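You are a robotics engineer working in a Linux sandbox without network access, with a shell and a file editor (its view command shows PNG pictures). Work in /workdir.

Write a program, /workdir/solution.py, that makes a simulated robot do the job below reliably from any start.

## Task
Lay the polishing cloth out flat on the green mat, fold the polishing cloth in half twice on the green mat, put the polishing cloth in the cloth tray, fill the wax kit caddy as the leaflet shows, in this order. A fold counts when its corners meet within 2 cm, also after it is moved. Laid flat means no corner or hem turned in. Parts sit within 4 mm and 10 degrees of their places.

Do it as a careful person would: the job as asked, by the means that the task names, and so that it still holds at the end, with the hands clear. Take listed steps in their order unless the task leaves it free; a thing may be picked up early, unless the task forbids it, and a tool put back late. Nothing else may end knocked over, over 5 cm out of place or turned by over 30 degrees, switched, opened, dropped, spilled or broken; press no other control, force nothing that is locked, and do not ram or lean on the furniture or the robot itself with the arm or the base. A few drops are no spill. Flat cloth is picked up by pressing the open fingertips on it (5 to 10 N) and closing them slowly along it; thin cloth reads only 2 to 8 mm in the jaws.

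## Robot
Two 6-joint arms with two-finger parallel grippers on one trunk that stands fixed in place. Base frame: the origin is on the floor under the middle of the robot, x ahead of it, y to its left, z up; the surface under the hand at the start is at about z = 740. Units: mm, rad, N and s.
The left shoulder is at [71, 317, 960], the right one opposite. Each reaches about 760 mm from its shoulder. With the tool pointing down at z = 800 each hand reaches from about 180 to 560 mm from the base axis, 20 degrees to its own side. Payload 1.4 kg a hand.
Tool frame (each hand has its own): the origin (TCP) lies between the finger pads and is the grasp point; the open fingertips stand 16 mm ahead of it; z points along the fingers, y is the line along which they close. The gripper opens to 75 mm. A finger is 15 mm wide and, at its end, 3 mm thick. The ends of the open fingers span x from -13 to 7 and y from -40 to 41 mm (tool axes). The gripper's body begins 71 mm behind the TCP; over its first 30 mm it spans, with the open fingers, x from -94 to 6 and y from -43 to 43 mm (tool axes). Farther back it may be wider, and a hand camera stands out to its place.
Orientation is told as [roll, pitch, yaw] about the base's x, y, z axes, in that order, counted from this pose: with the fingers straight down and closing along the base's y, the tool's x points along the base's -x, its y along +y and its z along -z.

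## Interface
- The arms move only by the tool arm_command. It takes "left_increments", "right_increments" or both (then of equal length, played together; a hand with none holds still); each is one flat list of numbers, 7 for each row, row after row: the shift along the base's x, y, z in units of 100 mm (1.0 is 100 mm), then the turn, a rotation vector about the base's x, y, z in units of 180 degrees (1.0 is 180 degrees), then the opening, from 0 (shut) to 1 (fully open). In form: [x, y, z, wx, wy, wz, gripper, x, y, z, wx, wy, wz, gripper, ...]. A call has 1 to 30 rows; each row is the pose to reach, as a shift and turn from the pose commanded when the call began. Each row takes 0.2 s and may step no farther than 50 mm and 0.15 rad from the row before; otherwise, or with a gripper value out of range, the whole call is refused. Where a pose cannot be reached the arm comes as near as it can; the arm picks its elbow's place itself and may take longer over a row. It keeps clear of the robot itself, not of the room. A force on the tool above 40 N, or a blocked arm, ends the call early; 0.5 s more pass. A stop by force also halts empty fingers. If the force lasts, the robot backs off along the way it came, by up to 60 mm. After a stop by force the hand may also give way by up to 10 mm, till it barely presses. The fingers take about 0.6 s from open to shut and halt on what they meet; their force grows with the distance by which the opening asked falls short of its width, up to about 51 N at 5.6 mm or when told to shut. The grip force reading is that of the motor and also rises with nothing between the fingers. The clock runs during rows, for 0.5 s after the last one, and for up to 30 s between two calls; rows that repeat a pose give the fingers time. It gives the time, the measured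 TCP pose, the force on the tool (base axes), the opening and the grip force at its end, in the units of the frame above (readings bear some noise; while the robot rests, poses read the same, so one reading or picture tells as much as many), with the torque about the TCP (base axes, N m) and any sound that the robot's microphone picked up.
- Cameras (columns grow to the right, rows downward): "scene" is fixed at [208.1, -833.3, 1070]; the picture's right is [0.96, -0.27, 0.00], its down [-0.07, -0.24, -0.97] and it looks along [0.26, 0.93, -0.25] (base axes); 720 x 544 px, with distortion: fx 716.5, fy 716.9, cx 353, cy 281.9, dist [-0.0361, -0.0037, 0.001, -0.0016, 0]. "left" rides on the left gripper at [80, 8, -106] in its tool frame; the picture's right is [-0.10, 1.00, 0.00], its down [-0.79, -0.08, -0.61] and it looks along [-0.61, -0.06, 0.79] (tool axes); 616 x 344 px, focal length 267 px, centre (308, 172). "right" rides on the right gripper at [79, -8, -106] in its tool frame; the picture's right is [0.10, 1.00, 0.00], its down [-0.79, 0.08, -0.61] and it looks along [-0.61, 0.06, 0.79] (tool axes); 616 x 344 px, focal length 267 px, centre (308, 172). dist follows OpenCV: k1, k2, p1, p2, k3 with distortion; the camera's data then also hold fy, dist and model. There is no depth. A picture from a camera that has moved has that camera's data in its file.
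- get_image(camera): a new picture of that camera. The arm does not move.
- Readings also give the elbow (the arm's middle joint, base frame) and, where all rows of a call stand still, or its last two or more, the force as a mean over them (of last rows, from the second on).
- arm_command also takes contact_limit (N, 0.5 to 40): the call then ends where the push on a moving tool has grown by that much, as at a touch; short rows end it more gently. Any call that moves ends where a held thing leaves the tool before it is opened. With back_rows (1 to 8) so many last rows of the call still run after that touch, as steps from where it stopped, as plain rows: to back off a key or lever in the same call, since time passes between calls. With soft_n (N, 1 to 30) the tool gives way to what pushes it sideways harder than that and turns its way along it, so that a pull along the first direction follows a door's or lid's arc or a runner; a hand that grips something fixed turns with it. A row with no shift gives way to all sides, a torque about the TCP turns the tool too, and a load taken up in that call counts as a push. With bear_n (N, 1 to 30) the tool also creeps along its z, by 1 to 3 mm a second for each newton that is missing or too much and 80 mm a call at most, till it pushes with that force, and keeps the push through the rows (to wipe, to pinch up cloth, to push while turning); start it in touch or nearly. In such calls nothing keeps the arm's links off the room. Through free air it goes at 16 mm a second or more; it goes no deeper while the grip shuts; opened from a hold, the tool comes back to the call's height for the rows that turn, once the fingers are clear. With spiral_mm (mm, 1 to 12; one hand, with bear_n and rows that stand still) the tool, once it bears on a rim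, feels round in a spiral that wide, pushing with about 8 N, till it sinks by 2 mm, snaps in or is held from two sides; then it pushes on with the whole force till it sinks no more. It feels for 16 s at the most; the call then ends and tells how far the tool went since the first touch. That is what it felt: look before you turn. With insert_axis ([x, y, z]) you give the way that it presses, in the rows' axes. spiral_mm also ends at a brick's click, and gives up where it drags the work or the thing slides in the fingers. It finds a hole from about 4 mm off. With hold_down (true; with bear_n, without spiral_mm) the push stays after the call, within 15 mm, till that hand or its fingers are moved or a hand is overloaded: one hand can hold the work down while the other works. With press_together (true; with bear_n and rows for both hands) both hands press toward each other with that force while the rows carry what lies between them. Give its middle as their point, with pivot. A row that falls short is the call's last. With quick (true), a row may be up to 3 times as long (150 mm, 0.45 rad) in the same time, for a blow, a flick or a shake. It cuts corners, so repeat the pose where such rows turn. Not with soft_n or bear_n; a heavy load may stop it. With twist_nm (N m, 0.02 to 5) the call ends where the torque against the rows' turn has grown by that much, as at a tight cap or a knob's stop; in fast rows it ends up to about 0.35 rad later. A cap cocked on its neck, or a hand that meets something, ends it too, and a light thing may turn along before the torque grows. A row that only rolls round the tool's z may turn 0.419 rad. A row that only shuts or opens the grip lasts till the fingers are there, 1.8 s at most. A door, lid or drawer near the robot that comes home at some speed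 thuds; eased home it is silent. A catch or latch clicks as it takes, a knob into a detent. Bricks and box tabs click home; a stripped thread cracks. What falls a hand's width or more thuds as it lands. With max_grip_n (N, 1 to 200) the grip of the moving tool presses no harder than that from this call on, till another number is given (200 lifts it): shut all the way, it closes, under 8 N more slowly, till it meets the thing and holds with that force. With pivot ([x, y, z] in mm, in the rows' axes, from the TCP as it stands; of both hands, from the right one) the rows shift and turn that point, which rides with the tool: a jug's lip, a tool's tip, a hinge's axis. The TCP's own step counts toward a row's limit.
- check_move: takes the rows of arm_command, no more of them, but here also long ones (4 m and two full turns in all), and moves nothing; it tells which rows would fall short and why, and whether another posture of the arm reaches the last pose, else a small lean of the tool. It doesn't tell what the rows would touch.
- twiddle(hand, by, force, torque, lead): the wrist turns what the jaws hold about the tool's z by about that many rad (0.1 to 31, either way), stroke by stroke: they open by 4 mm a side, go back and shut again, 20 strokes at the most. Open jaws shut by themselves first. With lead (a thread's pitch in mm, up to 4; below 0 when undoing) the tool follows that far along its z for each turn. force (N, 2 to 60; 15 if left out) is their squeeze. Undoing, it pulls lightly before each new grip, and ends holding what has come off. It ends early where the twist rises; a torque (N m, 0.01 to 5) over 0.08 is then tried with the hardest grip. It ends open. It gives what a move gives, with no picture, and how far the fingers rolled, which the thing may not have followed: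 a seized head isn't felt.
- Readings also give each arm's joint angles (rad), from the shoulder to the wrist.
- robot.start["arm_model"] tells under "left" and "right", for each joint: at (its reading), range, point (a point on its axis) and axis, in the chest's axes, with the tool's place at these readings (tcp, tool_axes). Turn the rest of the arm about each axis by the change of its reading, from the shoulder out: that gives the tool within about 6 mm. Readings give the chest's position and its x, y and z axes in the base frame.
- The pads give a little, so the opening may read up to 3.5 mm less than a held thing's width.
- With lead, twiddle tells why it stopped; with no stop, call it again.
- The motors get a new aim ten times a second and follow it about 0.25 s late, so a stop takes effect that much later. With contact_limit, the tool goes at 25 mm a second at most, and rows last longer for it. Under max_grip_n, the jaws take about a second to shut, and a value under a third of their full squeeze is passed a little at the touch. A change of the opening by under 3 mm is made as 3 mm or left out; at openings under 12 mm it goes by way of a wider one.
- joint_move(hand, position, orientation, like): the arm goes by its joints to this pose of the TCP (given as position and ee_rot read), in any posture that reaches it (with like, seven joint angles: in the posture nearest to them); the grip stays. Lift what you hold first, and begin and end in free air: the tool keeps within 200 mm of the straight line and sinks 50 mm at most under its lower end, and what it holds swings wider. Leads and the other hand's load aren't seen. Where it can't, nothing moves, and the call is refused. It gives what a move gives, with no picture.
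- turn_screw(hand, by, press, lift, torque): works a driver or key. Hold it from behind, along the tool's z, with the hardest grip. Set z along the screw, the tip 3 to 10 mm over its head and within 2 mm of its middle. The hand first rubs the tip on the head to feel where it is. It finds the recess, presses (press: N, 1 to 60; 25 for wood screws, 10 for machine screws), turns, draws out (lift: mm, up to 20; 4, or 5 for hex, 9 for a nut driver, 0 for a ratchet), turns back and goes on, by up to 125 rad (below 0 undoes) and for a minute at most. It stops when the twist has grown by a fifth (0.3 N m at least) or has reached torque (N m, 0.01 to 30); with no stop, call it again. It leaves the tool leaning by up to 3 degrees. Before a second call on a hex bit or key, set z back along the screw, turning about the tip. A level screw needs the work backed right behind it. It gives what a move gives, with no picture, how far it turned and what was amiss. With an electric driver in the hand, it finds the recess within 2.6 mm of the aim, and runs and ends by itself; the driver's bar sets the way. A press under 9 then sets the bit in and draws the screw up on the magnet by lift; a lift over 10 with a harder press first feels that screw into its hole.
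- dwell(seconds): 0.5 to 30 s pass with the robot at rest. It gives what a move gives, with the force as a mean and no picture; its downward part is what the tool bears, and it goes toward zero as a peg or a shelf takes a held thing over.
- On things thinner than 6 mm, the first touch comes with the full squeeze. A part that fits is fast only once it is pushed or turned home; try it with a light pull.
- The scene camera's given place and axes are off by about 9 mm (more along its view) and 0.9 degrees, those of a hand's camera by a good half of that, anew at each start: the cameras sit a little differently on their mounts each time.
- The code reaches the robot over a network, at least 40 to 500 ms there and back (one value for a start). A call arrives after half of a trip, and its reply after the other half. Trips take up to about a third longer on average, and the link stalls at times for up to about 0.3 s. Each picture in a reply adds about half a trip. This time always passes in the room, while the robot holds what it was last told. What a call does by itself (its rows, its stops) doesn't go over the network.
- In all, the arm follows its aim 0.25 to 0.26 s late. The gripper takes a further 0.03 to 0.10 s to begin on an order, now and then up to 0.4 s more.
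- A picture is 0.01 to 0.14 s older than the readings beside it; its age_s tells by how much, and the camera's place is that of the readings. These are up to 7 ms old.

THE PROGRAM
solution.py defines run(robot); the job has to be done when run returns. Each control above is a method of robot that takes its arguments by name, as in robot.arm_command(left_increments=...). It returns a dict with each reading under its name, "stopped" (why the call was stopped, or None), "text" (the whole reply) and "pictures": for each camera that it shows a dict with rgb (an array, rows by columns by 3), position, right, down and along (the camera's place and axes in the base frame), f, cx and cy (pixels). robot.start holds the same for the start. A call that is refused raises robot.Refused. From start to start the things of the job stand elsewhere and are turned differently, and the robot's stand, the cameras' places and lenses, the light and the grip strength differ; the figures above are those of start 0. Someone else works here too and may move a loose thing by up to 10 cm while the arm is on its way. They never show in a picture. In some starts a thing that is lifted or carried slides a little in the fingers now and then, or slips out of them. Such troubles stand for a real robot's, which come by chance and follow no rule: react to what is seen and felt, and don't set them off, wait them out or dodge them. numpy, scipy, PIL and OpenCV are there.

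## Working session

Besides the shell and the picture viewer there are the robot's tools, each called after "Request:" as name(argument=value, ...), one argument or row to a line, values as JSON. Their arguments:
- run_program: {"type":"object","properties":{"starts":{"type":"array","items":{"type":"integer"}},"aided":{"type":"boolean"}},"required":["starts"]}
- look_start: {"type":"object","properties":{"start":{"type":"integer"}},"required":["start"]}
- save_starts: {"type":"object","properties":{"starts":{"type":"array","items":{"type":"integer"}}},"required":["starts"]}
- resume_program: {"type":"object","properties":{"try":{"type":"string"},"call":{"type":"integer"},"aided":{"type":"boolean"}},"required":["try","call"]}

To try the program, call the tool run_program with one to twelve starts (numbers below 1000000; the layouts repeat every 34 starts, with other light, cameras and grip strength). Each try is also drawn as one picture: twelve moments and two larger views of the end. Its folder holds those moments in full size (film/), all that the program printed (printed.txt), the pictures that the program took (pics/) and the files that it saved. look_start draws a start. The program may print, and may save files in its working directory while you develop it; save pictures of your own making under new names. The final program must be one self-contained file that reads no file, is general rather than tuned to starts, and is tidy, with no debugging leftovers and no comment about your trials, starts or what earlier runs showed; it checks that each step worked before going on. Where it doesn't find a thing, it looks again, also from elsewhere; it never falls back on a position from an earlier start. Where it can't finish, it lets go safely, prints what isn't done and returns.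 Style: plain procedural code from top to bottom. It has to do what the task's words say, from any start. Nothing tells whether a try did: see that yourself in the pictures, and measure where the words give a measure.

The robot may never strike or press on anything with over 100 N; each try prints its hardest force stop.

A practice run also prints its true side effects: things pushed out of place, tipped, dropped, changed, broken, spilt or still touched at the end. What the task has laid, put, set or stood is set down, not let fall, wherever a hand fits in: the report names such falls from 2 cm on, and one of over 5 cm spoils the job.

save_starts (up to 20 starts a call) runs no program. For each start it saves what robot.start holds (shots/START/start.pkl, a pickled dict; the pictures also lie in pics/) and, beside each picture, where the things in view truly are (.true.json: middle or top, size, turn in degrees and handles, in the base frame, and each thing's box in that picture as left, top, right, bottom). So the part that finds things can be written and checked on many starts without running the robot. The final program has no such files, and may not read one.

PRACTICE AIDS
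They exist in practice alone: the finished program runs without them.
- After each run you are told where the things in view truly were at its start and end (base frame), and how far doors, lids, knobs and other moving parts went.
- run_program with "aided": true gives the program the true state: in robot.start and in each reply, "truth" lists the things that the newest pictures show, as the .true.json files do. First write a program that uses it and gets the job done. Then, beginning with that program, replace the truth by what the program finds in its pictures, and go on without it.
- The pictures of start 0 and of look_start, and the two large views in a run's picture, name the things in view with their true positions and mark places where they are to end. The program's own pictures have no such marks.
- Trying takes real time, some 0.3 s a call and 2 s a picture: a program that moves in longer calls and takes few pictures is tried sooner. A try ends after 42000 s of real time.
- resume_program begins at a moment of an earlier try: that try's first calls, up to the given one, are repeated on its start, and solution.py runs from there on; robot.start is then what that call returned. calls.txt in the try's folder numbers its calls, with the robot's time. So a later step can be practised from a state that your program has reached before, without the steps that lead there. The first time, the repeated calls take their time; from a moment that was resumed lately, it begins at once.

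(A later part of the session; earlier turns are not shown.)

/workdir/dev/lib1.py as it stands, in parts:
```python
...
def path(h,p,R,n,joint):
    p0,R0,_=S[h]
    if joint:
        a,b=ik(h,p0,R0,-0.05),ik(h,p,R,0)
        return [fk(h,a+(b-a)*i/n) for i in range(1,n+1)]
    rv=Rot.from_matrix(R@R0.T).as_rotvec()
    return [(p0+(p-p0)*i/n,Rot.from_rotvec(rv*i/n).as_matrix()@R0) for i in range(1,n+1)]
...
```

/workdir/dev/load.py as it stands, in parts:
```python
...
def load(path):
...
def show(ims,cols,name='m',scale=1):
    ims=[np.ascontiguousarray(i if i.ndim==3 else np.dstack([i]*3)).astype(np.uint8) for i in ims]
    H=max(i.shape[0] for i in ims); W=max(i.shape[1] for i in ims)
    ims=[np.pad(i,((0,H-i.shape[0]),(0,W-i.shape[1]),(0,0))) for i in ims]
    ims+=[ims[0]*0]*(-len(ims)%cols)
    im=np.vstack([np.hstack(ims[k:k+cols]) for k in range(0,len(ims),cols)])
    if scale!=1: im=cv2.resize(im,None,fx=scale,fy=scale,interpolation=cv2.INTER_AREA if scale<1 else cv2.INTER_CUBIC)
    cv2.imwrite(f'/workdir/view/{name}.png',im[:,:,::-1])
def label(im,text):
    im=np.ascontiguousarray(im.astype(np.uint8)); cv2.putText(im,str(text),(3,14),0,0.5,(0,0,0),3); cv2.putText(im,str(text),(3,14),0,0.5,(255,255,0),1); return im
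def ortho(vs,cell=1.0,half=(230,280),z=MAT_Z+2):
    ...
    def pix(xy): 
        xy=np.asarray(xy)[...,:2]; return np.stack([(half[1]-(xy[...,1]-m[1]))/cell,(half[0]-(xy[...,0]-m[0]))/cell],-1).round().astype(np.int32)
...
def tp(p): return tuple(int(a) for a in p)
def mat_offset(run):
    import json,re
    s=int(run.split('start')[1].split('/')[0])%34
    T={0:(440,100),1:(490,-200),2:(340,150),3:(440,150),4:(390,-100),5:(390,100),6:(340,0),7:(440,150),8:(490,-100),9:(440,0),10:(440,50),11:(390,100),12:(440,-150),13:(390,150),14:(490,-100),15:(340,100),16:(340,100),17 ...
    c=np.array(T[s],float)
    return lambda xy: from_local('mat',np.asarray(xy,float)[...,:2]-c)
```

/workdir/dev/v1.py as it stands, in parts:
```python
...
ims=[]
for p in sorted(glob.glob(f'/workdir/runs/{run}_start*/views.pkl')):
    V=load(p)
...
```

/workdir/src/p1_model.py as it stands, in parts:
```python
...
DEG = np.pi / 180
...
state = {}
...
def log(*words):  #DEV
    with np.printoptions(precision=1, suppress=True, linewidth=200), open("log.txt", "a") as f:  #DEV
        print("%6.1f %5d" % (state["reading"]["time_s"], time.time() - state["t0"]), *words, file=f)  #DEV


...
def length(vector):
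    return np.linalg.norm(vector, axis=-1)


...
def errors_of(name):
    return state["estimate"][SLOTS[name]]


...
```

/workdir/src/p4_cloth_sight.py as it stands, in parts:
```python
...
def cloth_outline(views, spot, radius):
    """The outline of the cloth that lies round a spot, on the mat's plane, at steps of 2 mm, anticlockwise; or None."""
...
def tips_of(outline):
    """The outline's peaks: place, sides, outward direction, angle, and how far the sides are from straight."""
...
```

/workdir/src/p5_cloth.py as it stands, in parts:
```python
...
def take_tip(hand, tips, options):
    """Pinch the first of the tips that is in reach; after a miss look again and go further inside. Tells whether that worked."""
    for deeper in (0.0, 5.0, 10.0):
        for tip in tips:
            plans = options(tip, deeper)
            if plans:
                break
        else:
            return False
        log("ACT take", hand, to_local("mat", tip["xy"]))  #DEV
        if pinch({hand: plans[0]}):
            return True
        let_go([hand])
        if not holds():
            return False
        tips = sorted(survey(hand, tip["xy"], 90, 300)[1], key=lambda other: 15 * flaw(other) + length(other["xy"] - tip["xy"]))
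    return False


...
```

View /workdir/view/m.png

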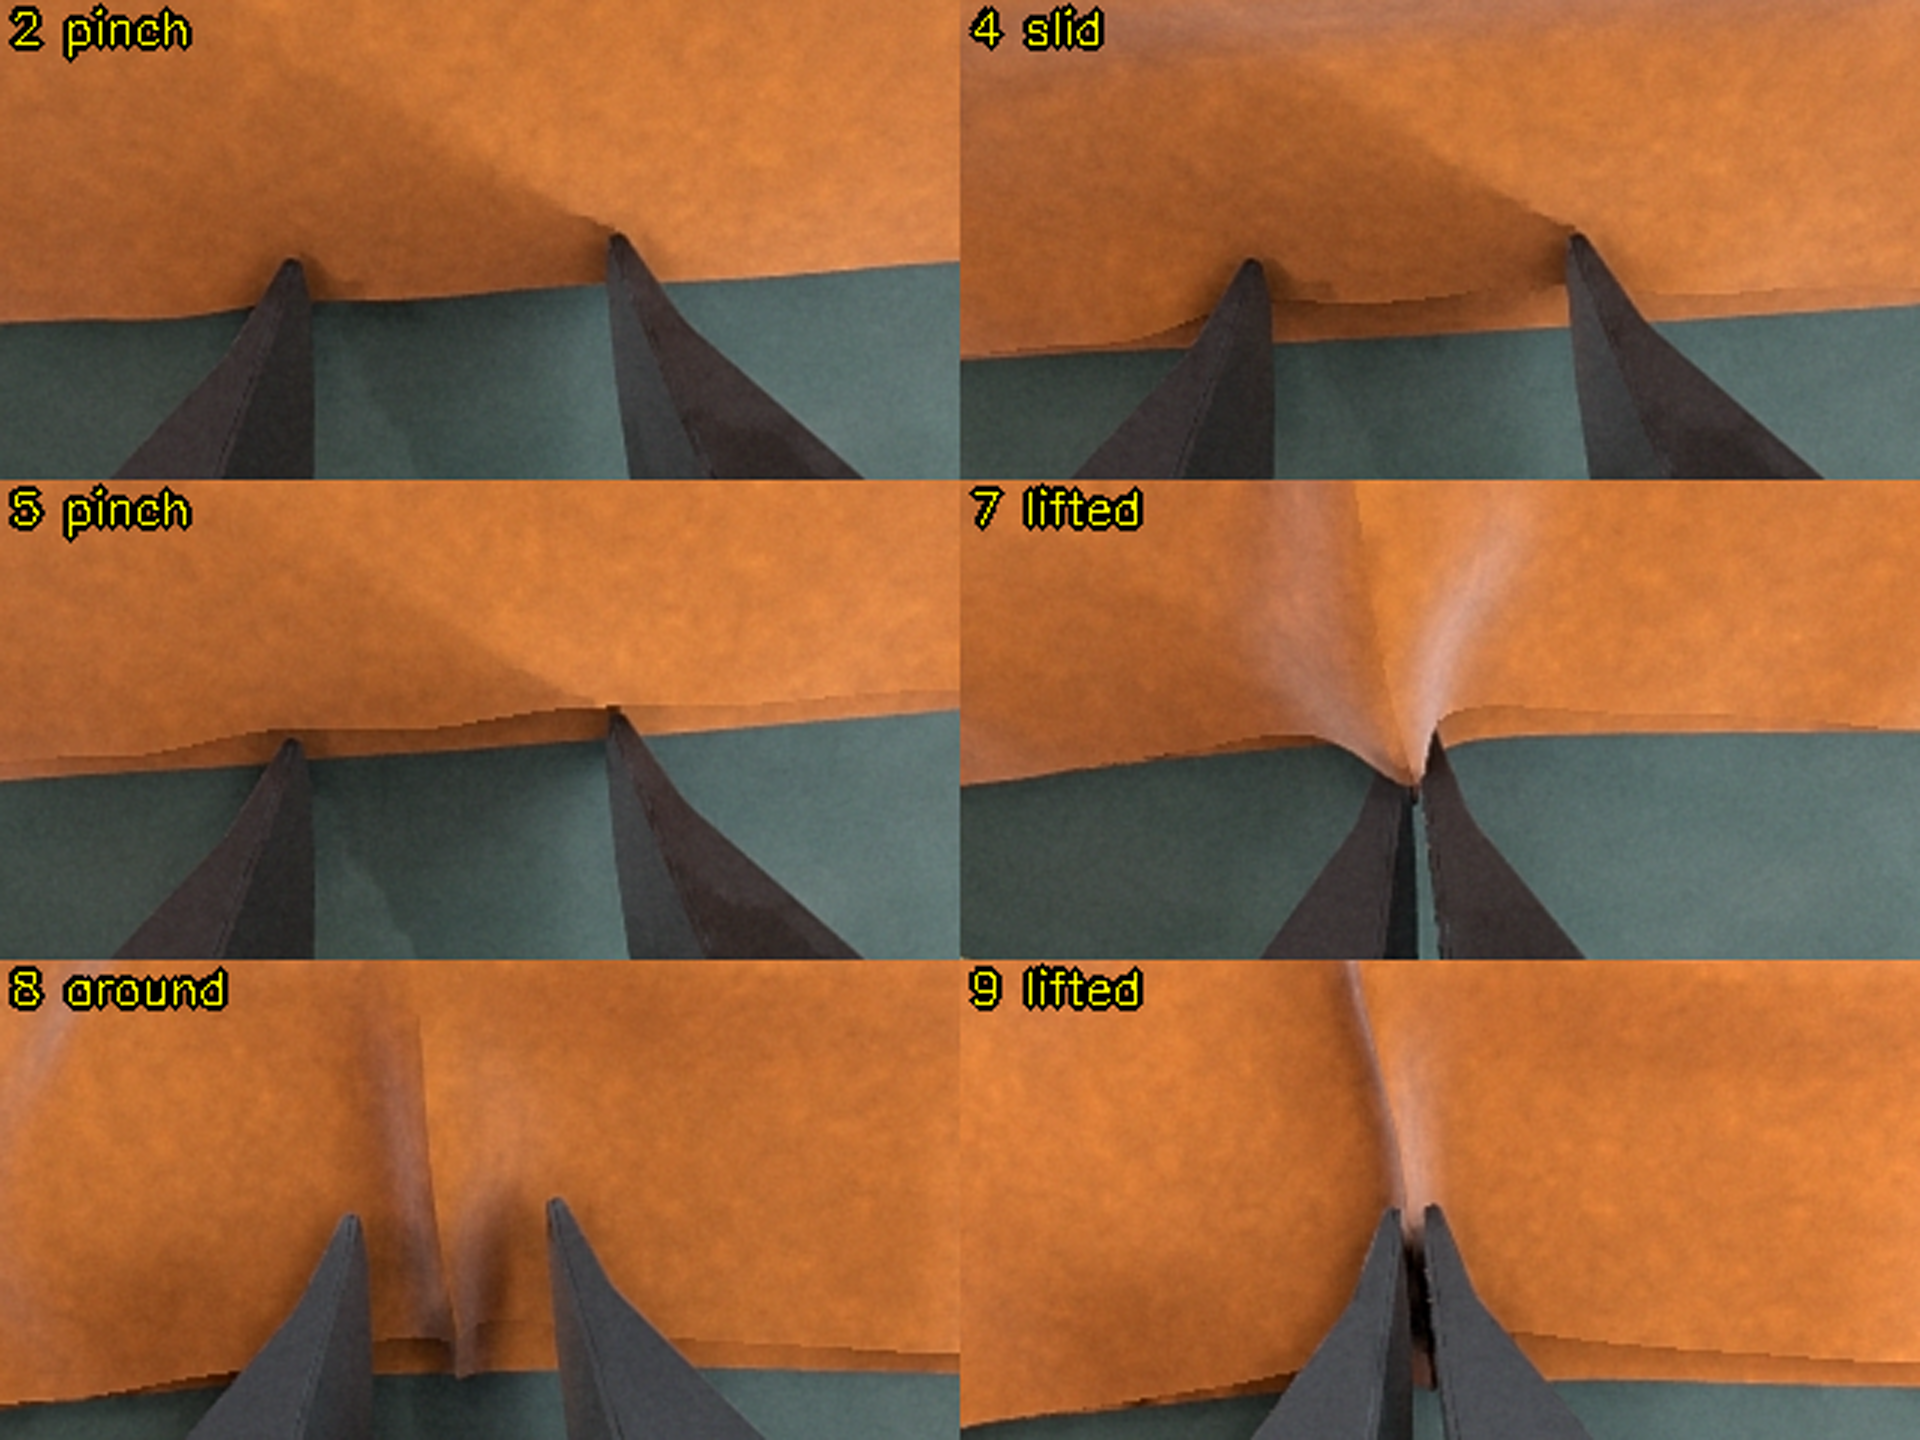

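```bash
cd /workdir/dev; cat > v15.py <<'E'
# python3 v15.py RUN s1,s2.. : last survey before fold 1, ortho with true corners
from load import *
ims=[]
for s in sys.argv[2].split(','):
    p=f'{sys.argv[1]}_start{s}'; V=load(p); conv=mat_offset(p)
    L=open(f'/workdir/runs/{p}/log.txt').read().splitlines()
    i=[k for k,l in enumerate(L) if 'FLAT' in l][0]; k=int([l for l in L[:i] if 'SURVEY' in l][-1].split()[3])
    nums=state['surveys'][k]; vs=[V[i-1] for i in nums]; im,pix=ortho(vs,0.8,(195,225))
    t=[t for n,tag,t in state['truths'] if n==nums[-1]][0]; c=np.array(t['own_corners'])
    for j,q in enumerate(conv(c)): cv2.circle(im,tp(pix(q)),2,(255,255,255),-1)
    o=cloth_outline(vs,errors_of('mat')[:2],400)
    print(s,'open',t['lies_open'],'top',t['top_z']-743,'z',c[:,2]-743,'sides',length(c-np.roll(c,-1,0)),length(c[:2]-c[2:]),[(int(t['angle']/DEG),round(t['crooked'],1)) for t in tips_of(o)],[k for k in t if k not in('own_corners',)] if s=='0' else '')
    ims.append(label(im,s))
show(ims,3)
E
python3 v15.py 022 0,5,9,13,19,17
```

```text
0 open 1.0 top 8.0 z [1. 1. 4. 8.] sides [354.  297.  346.  296.1] [457.1 460.4] [(96, np.float64(1.5)), (93, np.float64(2.2)), (92, np.float64(1.6)), (96, np.float64(2.1))] ['name', 'centre', 'corners', 'top_z', 'lies_open']
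5 open 1.0 top 8.0 z [1. 1. 2. 8.] sides [346.2 293.4 357.4 295.1] [457.7 459.6] [(104, np.float64(2.7)), (106, np.float64(2.1)), (93, np.float64(1.3)), (94, np.float64(1.5))] 
9 open 0.99 top 10.0 z [ 1.  1.  1. 10.] sides [356.  291.  348.1 292.2] [460.2 454. ] [(102, np.float64(2.1)), (93, np.float64(2.9)), (93, np.float64(2.2)), (92, np.float64(1.4))] 
13 open 1.0 top 10.0 z [ 1. 10.  1.  7.] sides [350.4 288.7 356.7 294.3] [458.2 458. ] [(101, np.float64(2.7)), (91, np.float64(1.3)), (100, np.float64(1.1)), (96, np.float64(2.6))] 
19 open 1.0 top 13.0 z [ 1. 13.  6.  1.] sides [347.4 293.8 358.3 297.2] [463.7 456.7] [(104, np.float64(2.5)), (94, np.float64(1.4)), (87, np.float64(1.6)), (93, np.float64(2.2))] 
17 open 0.9 top 30.0 z [1. 5. 1. 7.] sides [354.  230.  346.5 290.2] [404.1 463.8] [(97, np.float64(2.0)), (94, np.float64(3.2)), (77, np.float64(4.3)), (89, np.float64(1.9))] 
```

View /workdir/view/m.png

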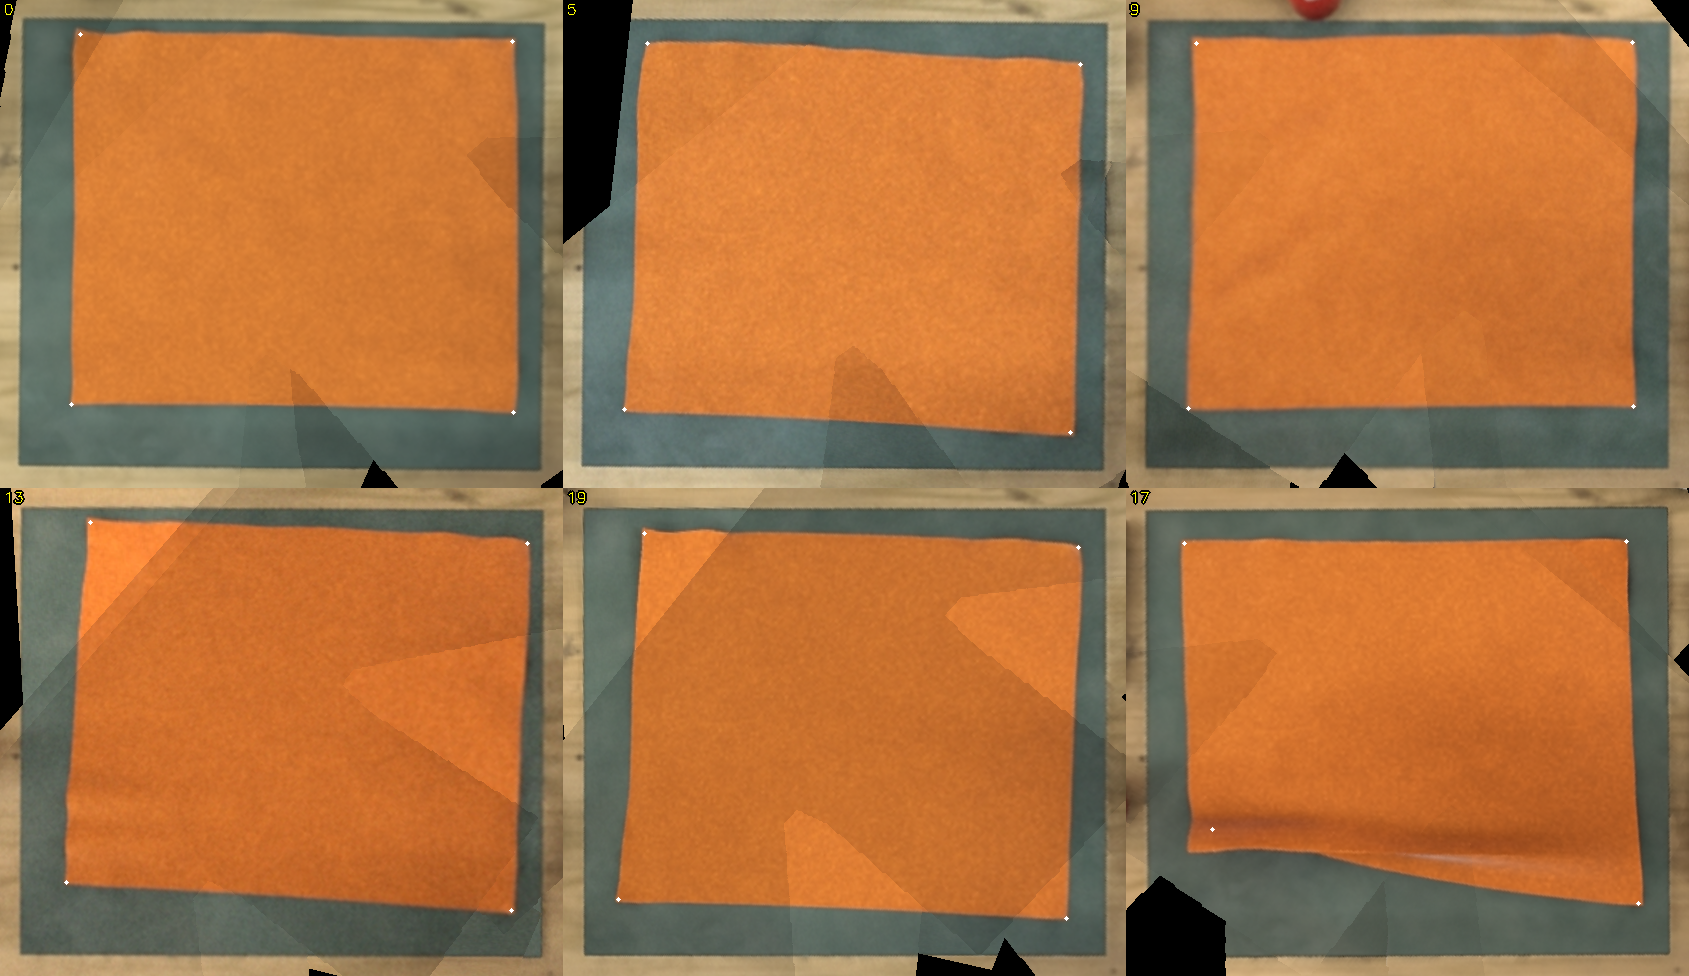

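```bash
cd /workdir/dev; cat > v16.py <<'E'
# first triangle surveys of the chains
from load import *
ims=[]
for run in sys.argv[1].split(','):
  for p in sorted(glob.glob(f'/workdir/runs/{run}_start*')):
    p=os.path.basename(p); L=open(f'/workdir/runs/{p}/log.txt').read().splitlines(); V=None
    ks=[]; stage=0
    for i,l in enumerate(L):
        if ' LAY ' in l and l.count('array')==1: stage=1
        elif ' LAY ' in l and stage==1:
            stage=2
            sv=[m for m in L[i:] if 'SURVEY' in m]; done=[m for m in L[i:] if 'DONE chain' in m or 'DONE open' in m]
            if not sv: continue
            j=L.index(done[0]) if done else len(L); co=[m for m in L[j:] if 'CORNERS' in m]
            tk=[m for m in L[i:] if 'ACT take' in m]
            ks.append((int(sv[0].split()[3]),done[0].split()[-1][0] if done else '?',co[0].split()[-1] if co else '',tk[0].split()[4][0] if tk else ''))
    if not ks: continue
    V=load(p); conv=mat_offset(p)
    for k,d,a,h in ks:
        nums=state['surveys'][k]; im,pix=ortho([V[i-1] for i in nums],1.6,(195,225))
        for n_,tag,t in state.get('truths',[]):
            if n_==nums[-1]:
                c=np.array(t['own_corners'])
                for j,q in enumerate(conv(c)): cv2.circle(im,tp(pix(q)),3,(255,255,255) if c[j,2]>745.5 else (0,0,255),-1)
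        ims.append(label(im,f'{p[1:3]}.{p[9:]} {d} {a} {h}'))
show(ims,7)
E
python3 v16.py 020,021,022
```

```text
Traceback (most recent call last):
  File "/workdir/dev/v16.py", line 18, in <module>
    V=load(p); conv=mat_offset(p)
  File "/workdir/dev/load.py", line 6, in load
    d=pickle.load(open(path if path.startswith('/') else '/workdir/runs/'+path+'/views.pkl','rb'))
                  ~~~~^^^^^^^^^^^^^^^^^^^^^^^^^^^^^^^^^^^^^^^^^^^^^^^^^^^^^^^^^^^^^^^^^^^^^^^^^^^
FileNotFoundError: [Errno 2] No such file or directory: '/workdir/runs/020_start2/views.pkl'
```

```bash
cd /workdir/dev; sed -i "s#    if not ks: continue#    if not ks or not os.path.exists(f'/workdir/runs/{p}/views.pkl'): continue#" v16.py; python3 v16.py 020,021,022
```

```text
(no output)
```

View /workdir/view/m.png

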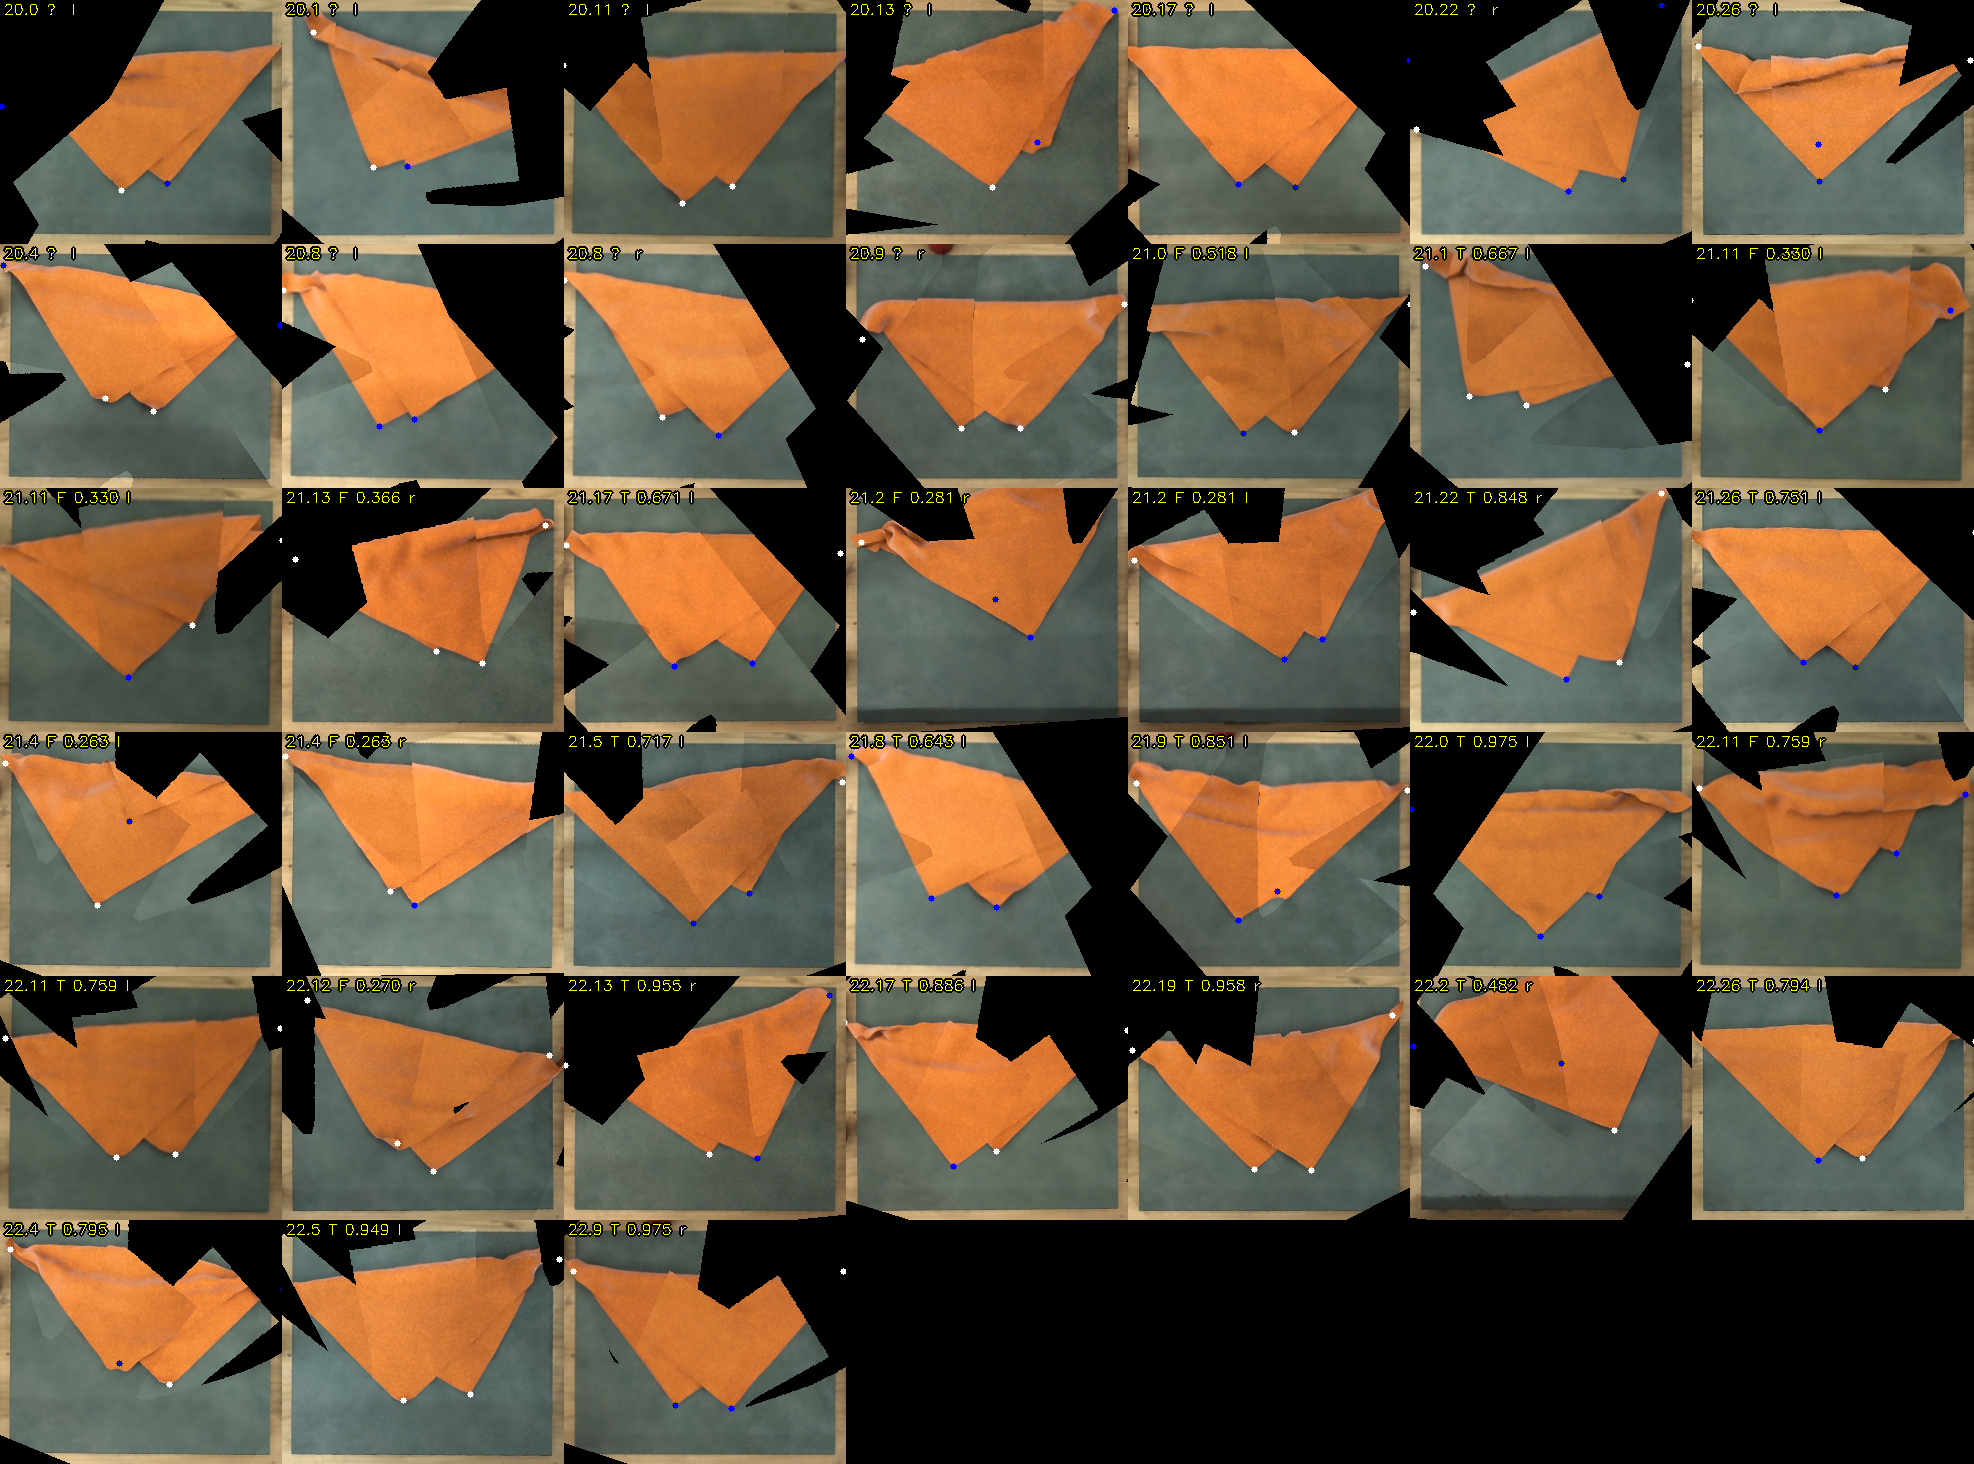

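```bash
cd /workdir/runs; for f in 03[2356]_start*/log.txt; do awk -v f=${f%%/*} '/SEEN/{ match($0,/match [-0-9.]+/); m=substr($0,RSTART+6,RLENGTH-6)+0; match($0,/shift \[.*\]/); s=substr($0,RSTART+7,RLENGTH-8); split(s,a," "); d=sqrt(a[1]^2+a[2]^2); if ((m<0.45 || d>9) && $0 !~ /brush/) print f, substr($0,1,100)} /solid \[.brown/{n++; if(n>1) print f, substr($0,1,110)}' $f; done | head -30; cat 035_start71/printed.txt | head; ls 035_start71/film | head -20
```

```text
032_start34  239.9  1503 SEEN car wax tin match -0.62 shift [48.6 23.5  0. ]
032_start34  330.1  1829 SEEN waxing pad match 0.94 shift [11.2  0.6  0. ]
032_start34  429.8  2264 SEEN waxing pad match 0.00 shift [  0.6 -21.6   0. ]
032_start35  241.6  1490 SEEN car wax tin match -0.48 shift [111.7 -30.8   0. ]
032_start37  195.4  1360    solid ['brown'] [ 71.9 420.9] yaw 75.4 match 0.23 area 2.33
032_start37  199.1  1374    solid ['brown'] [ 71.3 419.4] yaw 75.2 match 0.10 area 4.67
032_start37  202.3  1391    solid ['brown'] [ 71.4 419.6] yaw 76.0 match 0.05 area 6.80
032_start37  212.7  1443    solid ['brown'] [ 71.8 420.6] yaw 75.1 match 0.21 area 2.34
032_start37  215.7  1457    solid ['brown'] [ 72.3 419.4] yaw 75.2 match 0.07 area 4.65
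032_start37  218.9  1475    solid ['brown'] [ 71.8 419.3] yaw 75.7 match 0.02 area 6.81
032_start37  228.9  1517    solid ['brown'] [ 72.1 420.1] yaw 75.2 match 0.23 area 2.33
032_start37  231.7  1532    solid ['brown'] [ 71.6 420.3] yaw 75.7 match 0.09 area 4.65
032_start37  235.5  1546    solid ['brown'] [ 71.8 419.8] yaw 75.7 match 0.04 area 6.80
032_start37  239.4  1563 SEEN polish bottle match -0.34 shift [163.4 -48.8   0. ]
032_start56   72.8   330 SEEN polish bottle match 0.85 shift [8.9 3.9 0. ]
032_start61   53.6   155    solid ['brown'] [176.8 467.8] yaw 55.0 match 0.91 area 4.02
032_start61   81.3   348 SEEN polish bottle match 0.14 shift [4.7 4.3 0. ]
035_start71  389.4  1231 SEEN buffing pad match -0.66 shift [53.8 93.1  0. ]
035_start74  281.4   905 SEEN waxing pad match 0.09 shift [6.5 0.4 0. ]
035_start74  327.1  1037 SEEN waxing pad match -0.03 shift [3.3 0.2 0. ]
035_start74  367.9  1151 SEEN waxing pad match 0.01 shift [3.3 0.2 0. ]
035_start74  424.8  1305 SEEN waxing pad match 0.01 shift [2.8 0.9 0. ]
035_start74  476.6  1447 SEEN waxing pad match 0.04 shift [3.2 0.4 0. ]
035_start79  256.7   855    solid ['brown'] [210.3 206.7] yaw 124.7 match nan area 0.00
035_start87   57.3   177 SEEN polish bottle match 0.78 shift [15.7 15.6  0. ]
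035_start87  120.7   423 SEEN glass rinse bottle match 0.83 shift [ 7.7 11.   0. ]
035_start94  224.3   745 SEEN car wax tin match 0.85 shift [ 8.7 -3.9  0. ]
035_start95   66.0   188 SEEN polish bottle match 0.67 shift [ 7.7 -5.1  0. ]
035_start95  385.2  1348 SEEN car wax tin match 0.85 shift [-8.1 -6.9  0. ]
035_start97  161.9   558    solid ['brown'] [157.2 446.3] yaw 65.8 match 0.10 area 0.61
00_0s.png
01_27s.png
02_58s.png
03_88s.png
04_114s.png
05_148s.png
06_199s.png
07_250s.png
08_310s.png
09_389s.png
10_481s.png
11_584s.png
```

```bash
cd /workdir/runs; for s in 0 5 9 13 19; do echo -n "$s "; grep -A400 "ACT fold " 022_start$s/log.txt | grep -E "TRUTH (held|survey)" | head -2 | sed 's/.*TRUTH//; s/\[\[.*\]\]//' | cut -c1-60 | tr '\n' '|'; echo; done; grep -n "topple" ../dev/old/run_029/p6_fold.py ../runs/022_start5/solution.py | cut -c1-160 | head; cd ../dev; cat > v17.py <<'E'
# python3 v17.py RUN s1,s2.. KEY [cell]: first survey after the log line that has KEY, ortho with true corners
from load import *
ims=[]; cell=float(sys.argv[4]) if len(sys.argv)>4 else 0.9
for s in sys.argv[2].split(','):
    p=f'{sys.argv[1]}_start{s}'; L=open(f'/workdir/runs/{p}/log.txt').read().splitlines(); V=None
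    for i in [k for k,l in enumerate(L) if sys.argv[3] in l]:
        sv=[l for l in L[i:] if 'SURVEY' in l]
        if not sv: continue
        V=V or load(p); conv=mat_offset(p); k=int(sv[0].split()[3])
        nums=state['surveys'][k]; vs=[V[i-1] for i in nums]; im,pix=ortho(vs,cell,(195,225))
        for t in [t for n,tag,t in state.get('truths',[]) if n==nums[-1]][:1]:
            for j,q in enumerate(conv(np.array(t['own_corners']))): cv2.circle(im,tp(pix(q)),2,[(255,0,255),(0,255,255),(255,255,255),(0,0,255)][j],-1)
        ims.append(label(im,f'{s}.{k}'))
show(ims,int(sys.argv[5]) if len(sys.argv)>5 else 3)
E
python3 v17.py 022 0,5,9,13,19,4 "DONE fold1"
```

```text
0  held  open 0.49 top 22.0 sides [357.   6. 350.  11.] diag [| survey  open 0.52 top 10.0 sides [359.   9. 350.  11.] diag|
5  held  open 0.49 top 24.0 sides [348.   9. 351.  10.] diag [| survey  open 0.53 top 10.0 sides [351.   7. 350.  11.] diag|
9  held  open 0.49 top 25.0 sides [359.   3. 353.  13.] diag [| survey  open 0.53 top 12.0 sides [359.   8. 353.  13.] diag|
13  held  open 0.49 top 28.0 sides [352.  13. 359.   2.] diag [| survey  open 0.52 top 13.0 sides [351.  14. 359.   6.] diag|
19  held  open 0.47 top 28.0 sides [350.  15. 359.  17.] diag [| survey  open 0.51 top 30.0 sides [352.  15. 357.  14.] diag|
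../dev/old/run_029/p6_fold.py:103:def topple(way):
../dev/old/run_029/p6_fold.py:128:        topple(way)
../runs/022_start5/solution.py:1680:def topple(way):
../runs/022_start5/solution.py:1705:        topple(way)
../runs/022_start5/solution.py:1787:    if held and state["topple"]:
../runs/022_start5/solution.py:1788:        topple(way)
../runs/022_start5/solution.py:1901:    state.update({"pace": (2, 1)[k // 2 % 2], "finish": (((0, 42), (4, 26), (26, 3)), ((0, 57), (10, 39), (45, 4)))[k % 2], 
../runs/022_start5/solution.py:1929:        log("layout", layout(), "PARAMS", [state[key] for key in ("pace", "finish", "spread", "topple", "back", "stages", "s
```

```bash
cd /workdir && wc -l src/*.py && cat src/p1_model.py src/p2_motion.py
```

```text
   254 src/p1_model.py
   408 src/p2_motion.py
   358 src/p3_sight.py
   139 src/p4_cloth_sight.py
   448 src/p5_cloth.py
   329 src/p6_fold.py
   414 src/p7_kit_sight.py
   332 src/p8_kit.py
    57 src/x_dev.py
     3 src/x_layouts.py
    12 src/x_resume.py
  2754 total
"""Spread, fold and stow the polishing cloth, then fill the wax kit caddy.

Lengths are in mm and angles in rad, in the base frame. Poses are true poses: the errors of
the arms and of the hand cameras are estimated from the mat, the caddy and the fingertips.
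"""
import itertools
import pickle, resource, sys, time  #DEV

import cv2
import numpy as np
from scipy.ndimage import gaussian_filter1d, maximum_filter1d, minimum_filter1d
from scipy.optimize import least_squares
from scipy.spatial import cKDTree
from scipy.spatial.transform import Rotation

DEG = np.pi / 180
UP = np.array([0.0, 0.0, 1.0])
HANDS = ("left", "right")
OTHER = {"left": "right", "right": "left"}

# The robot.
SHOULDER = {"left": np.array([60.0, 300.0, 960.0]), "right": np.array([60.0, -300.0, 960.0])}
UPPER_ARM, FOREARM, FOREARM_BEND = 264.0, np.hypot(245, 60), np.arctan2(60, 245)
WRIST_TO_TCP = np.array([44.0, 0.0, 166.3])
TOOL_DOWN = np.diag([-1.0, 1.0, -1.0])
JOINT_LOW = np.array([-2.5, -1.536, 0.035, -1.536, -1.536, -2.059])
JOINT_HIGH = np.array([2.5, 2.059, 3.054, 1.536, 1.536, 2.059])
LINK_MASS = np.array([0.15, 1.47, 0.98, 0.47, 0.4, 0.7])
STIFFNESS = np.array([80.0, 80, 80, 10, 10, 10])
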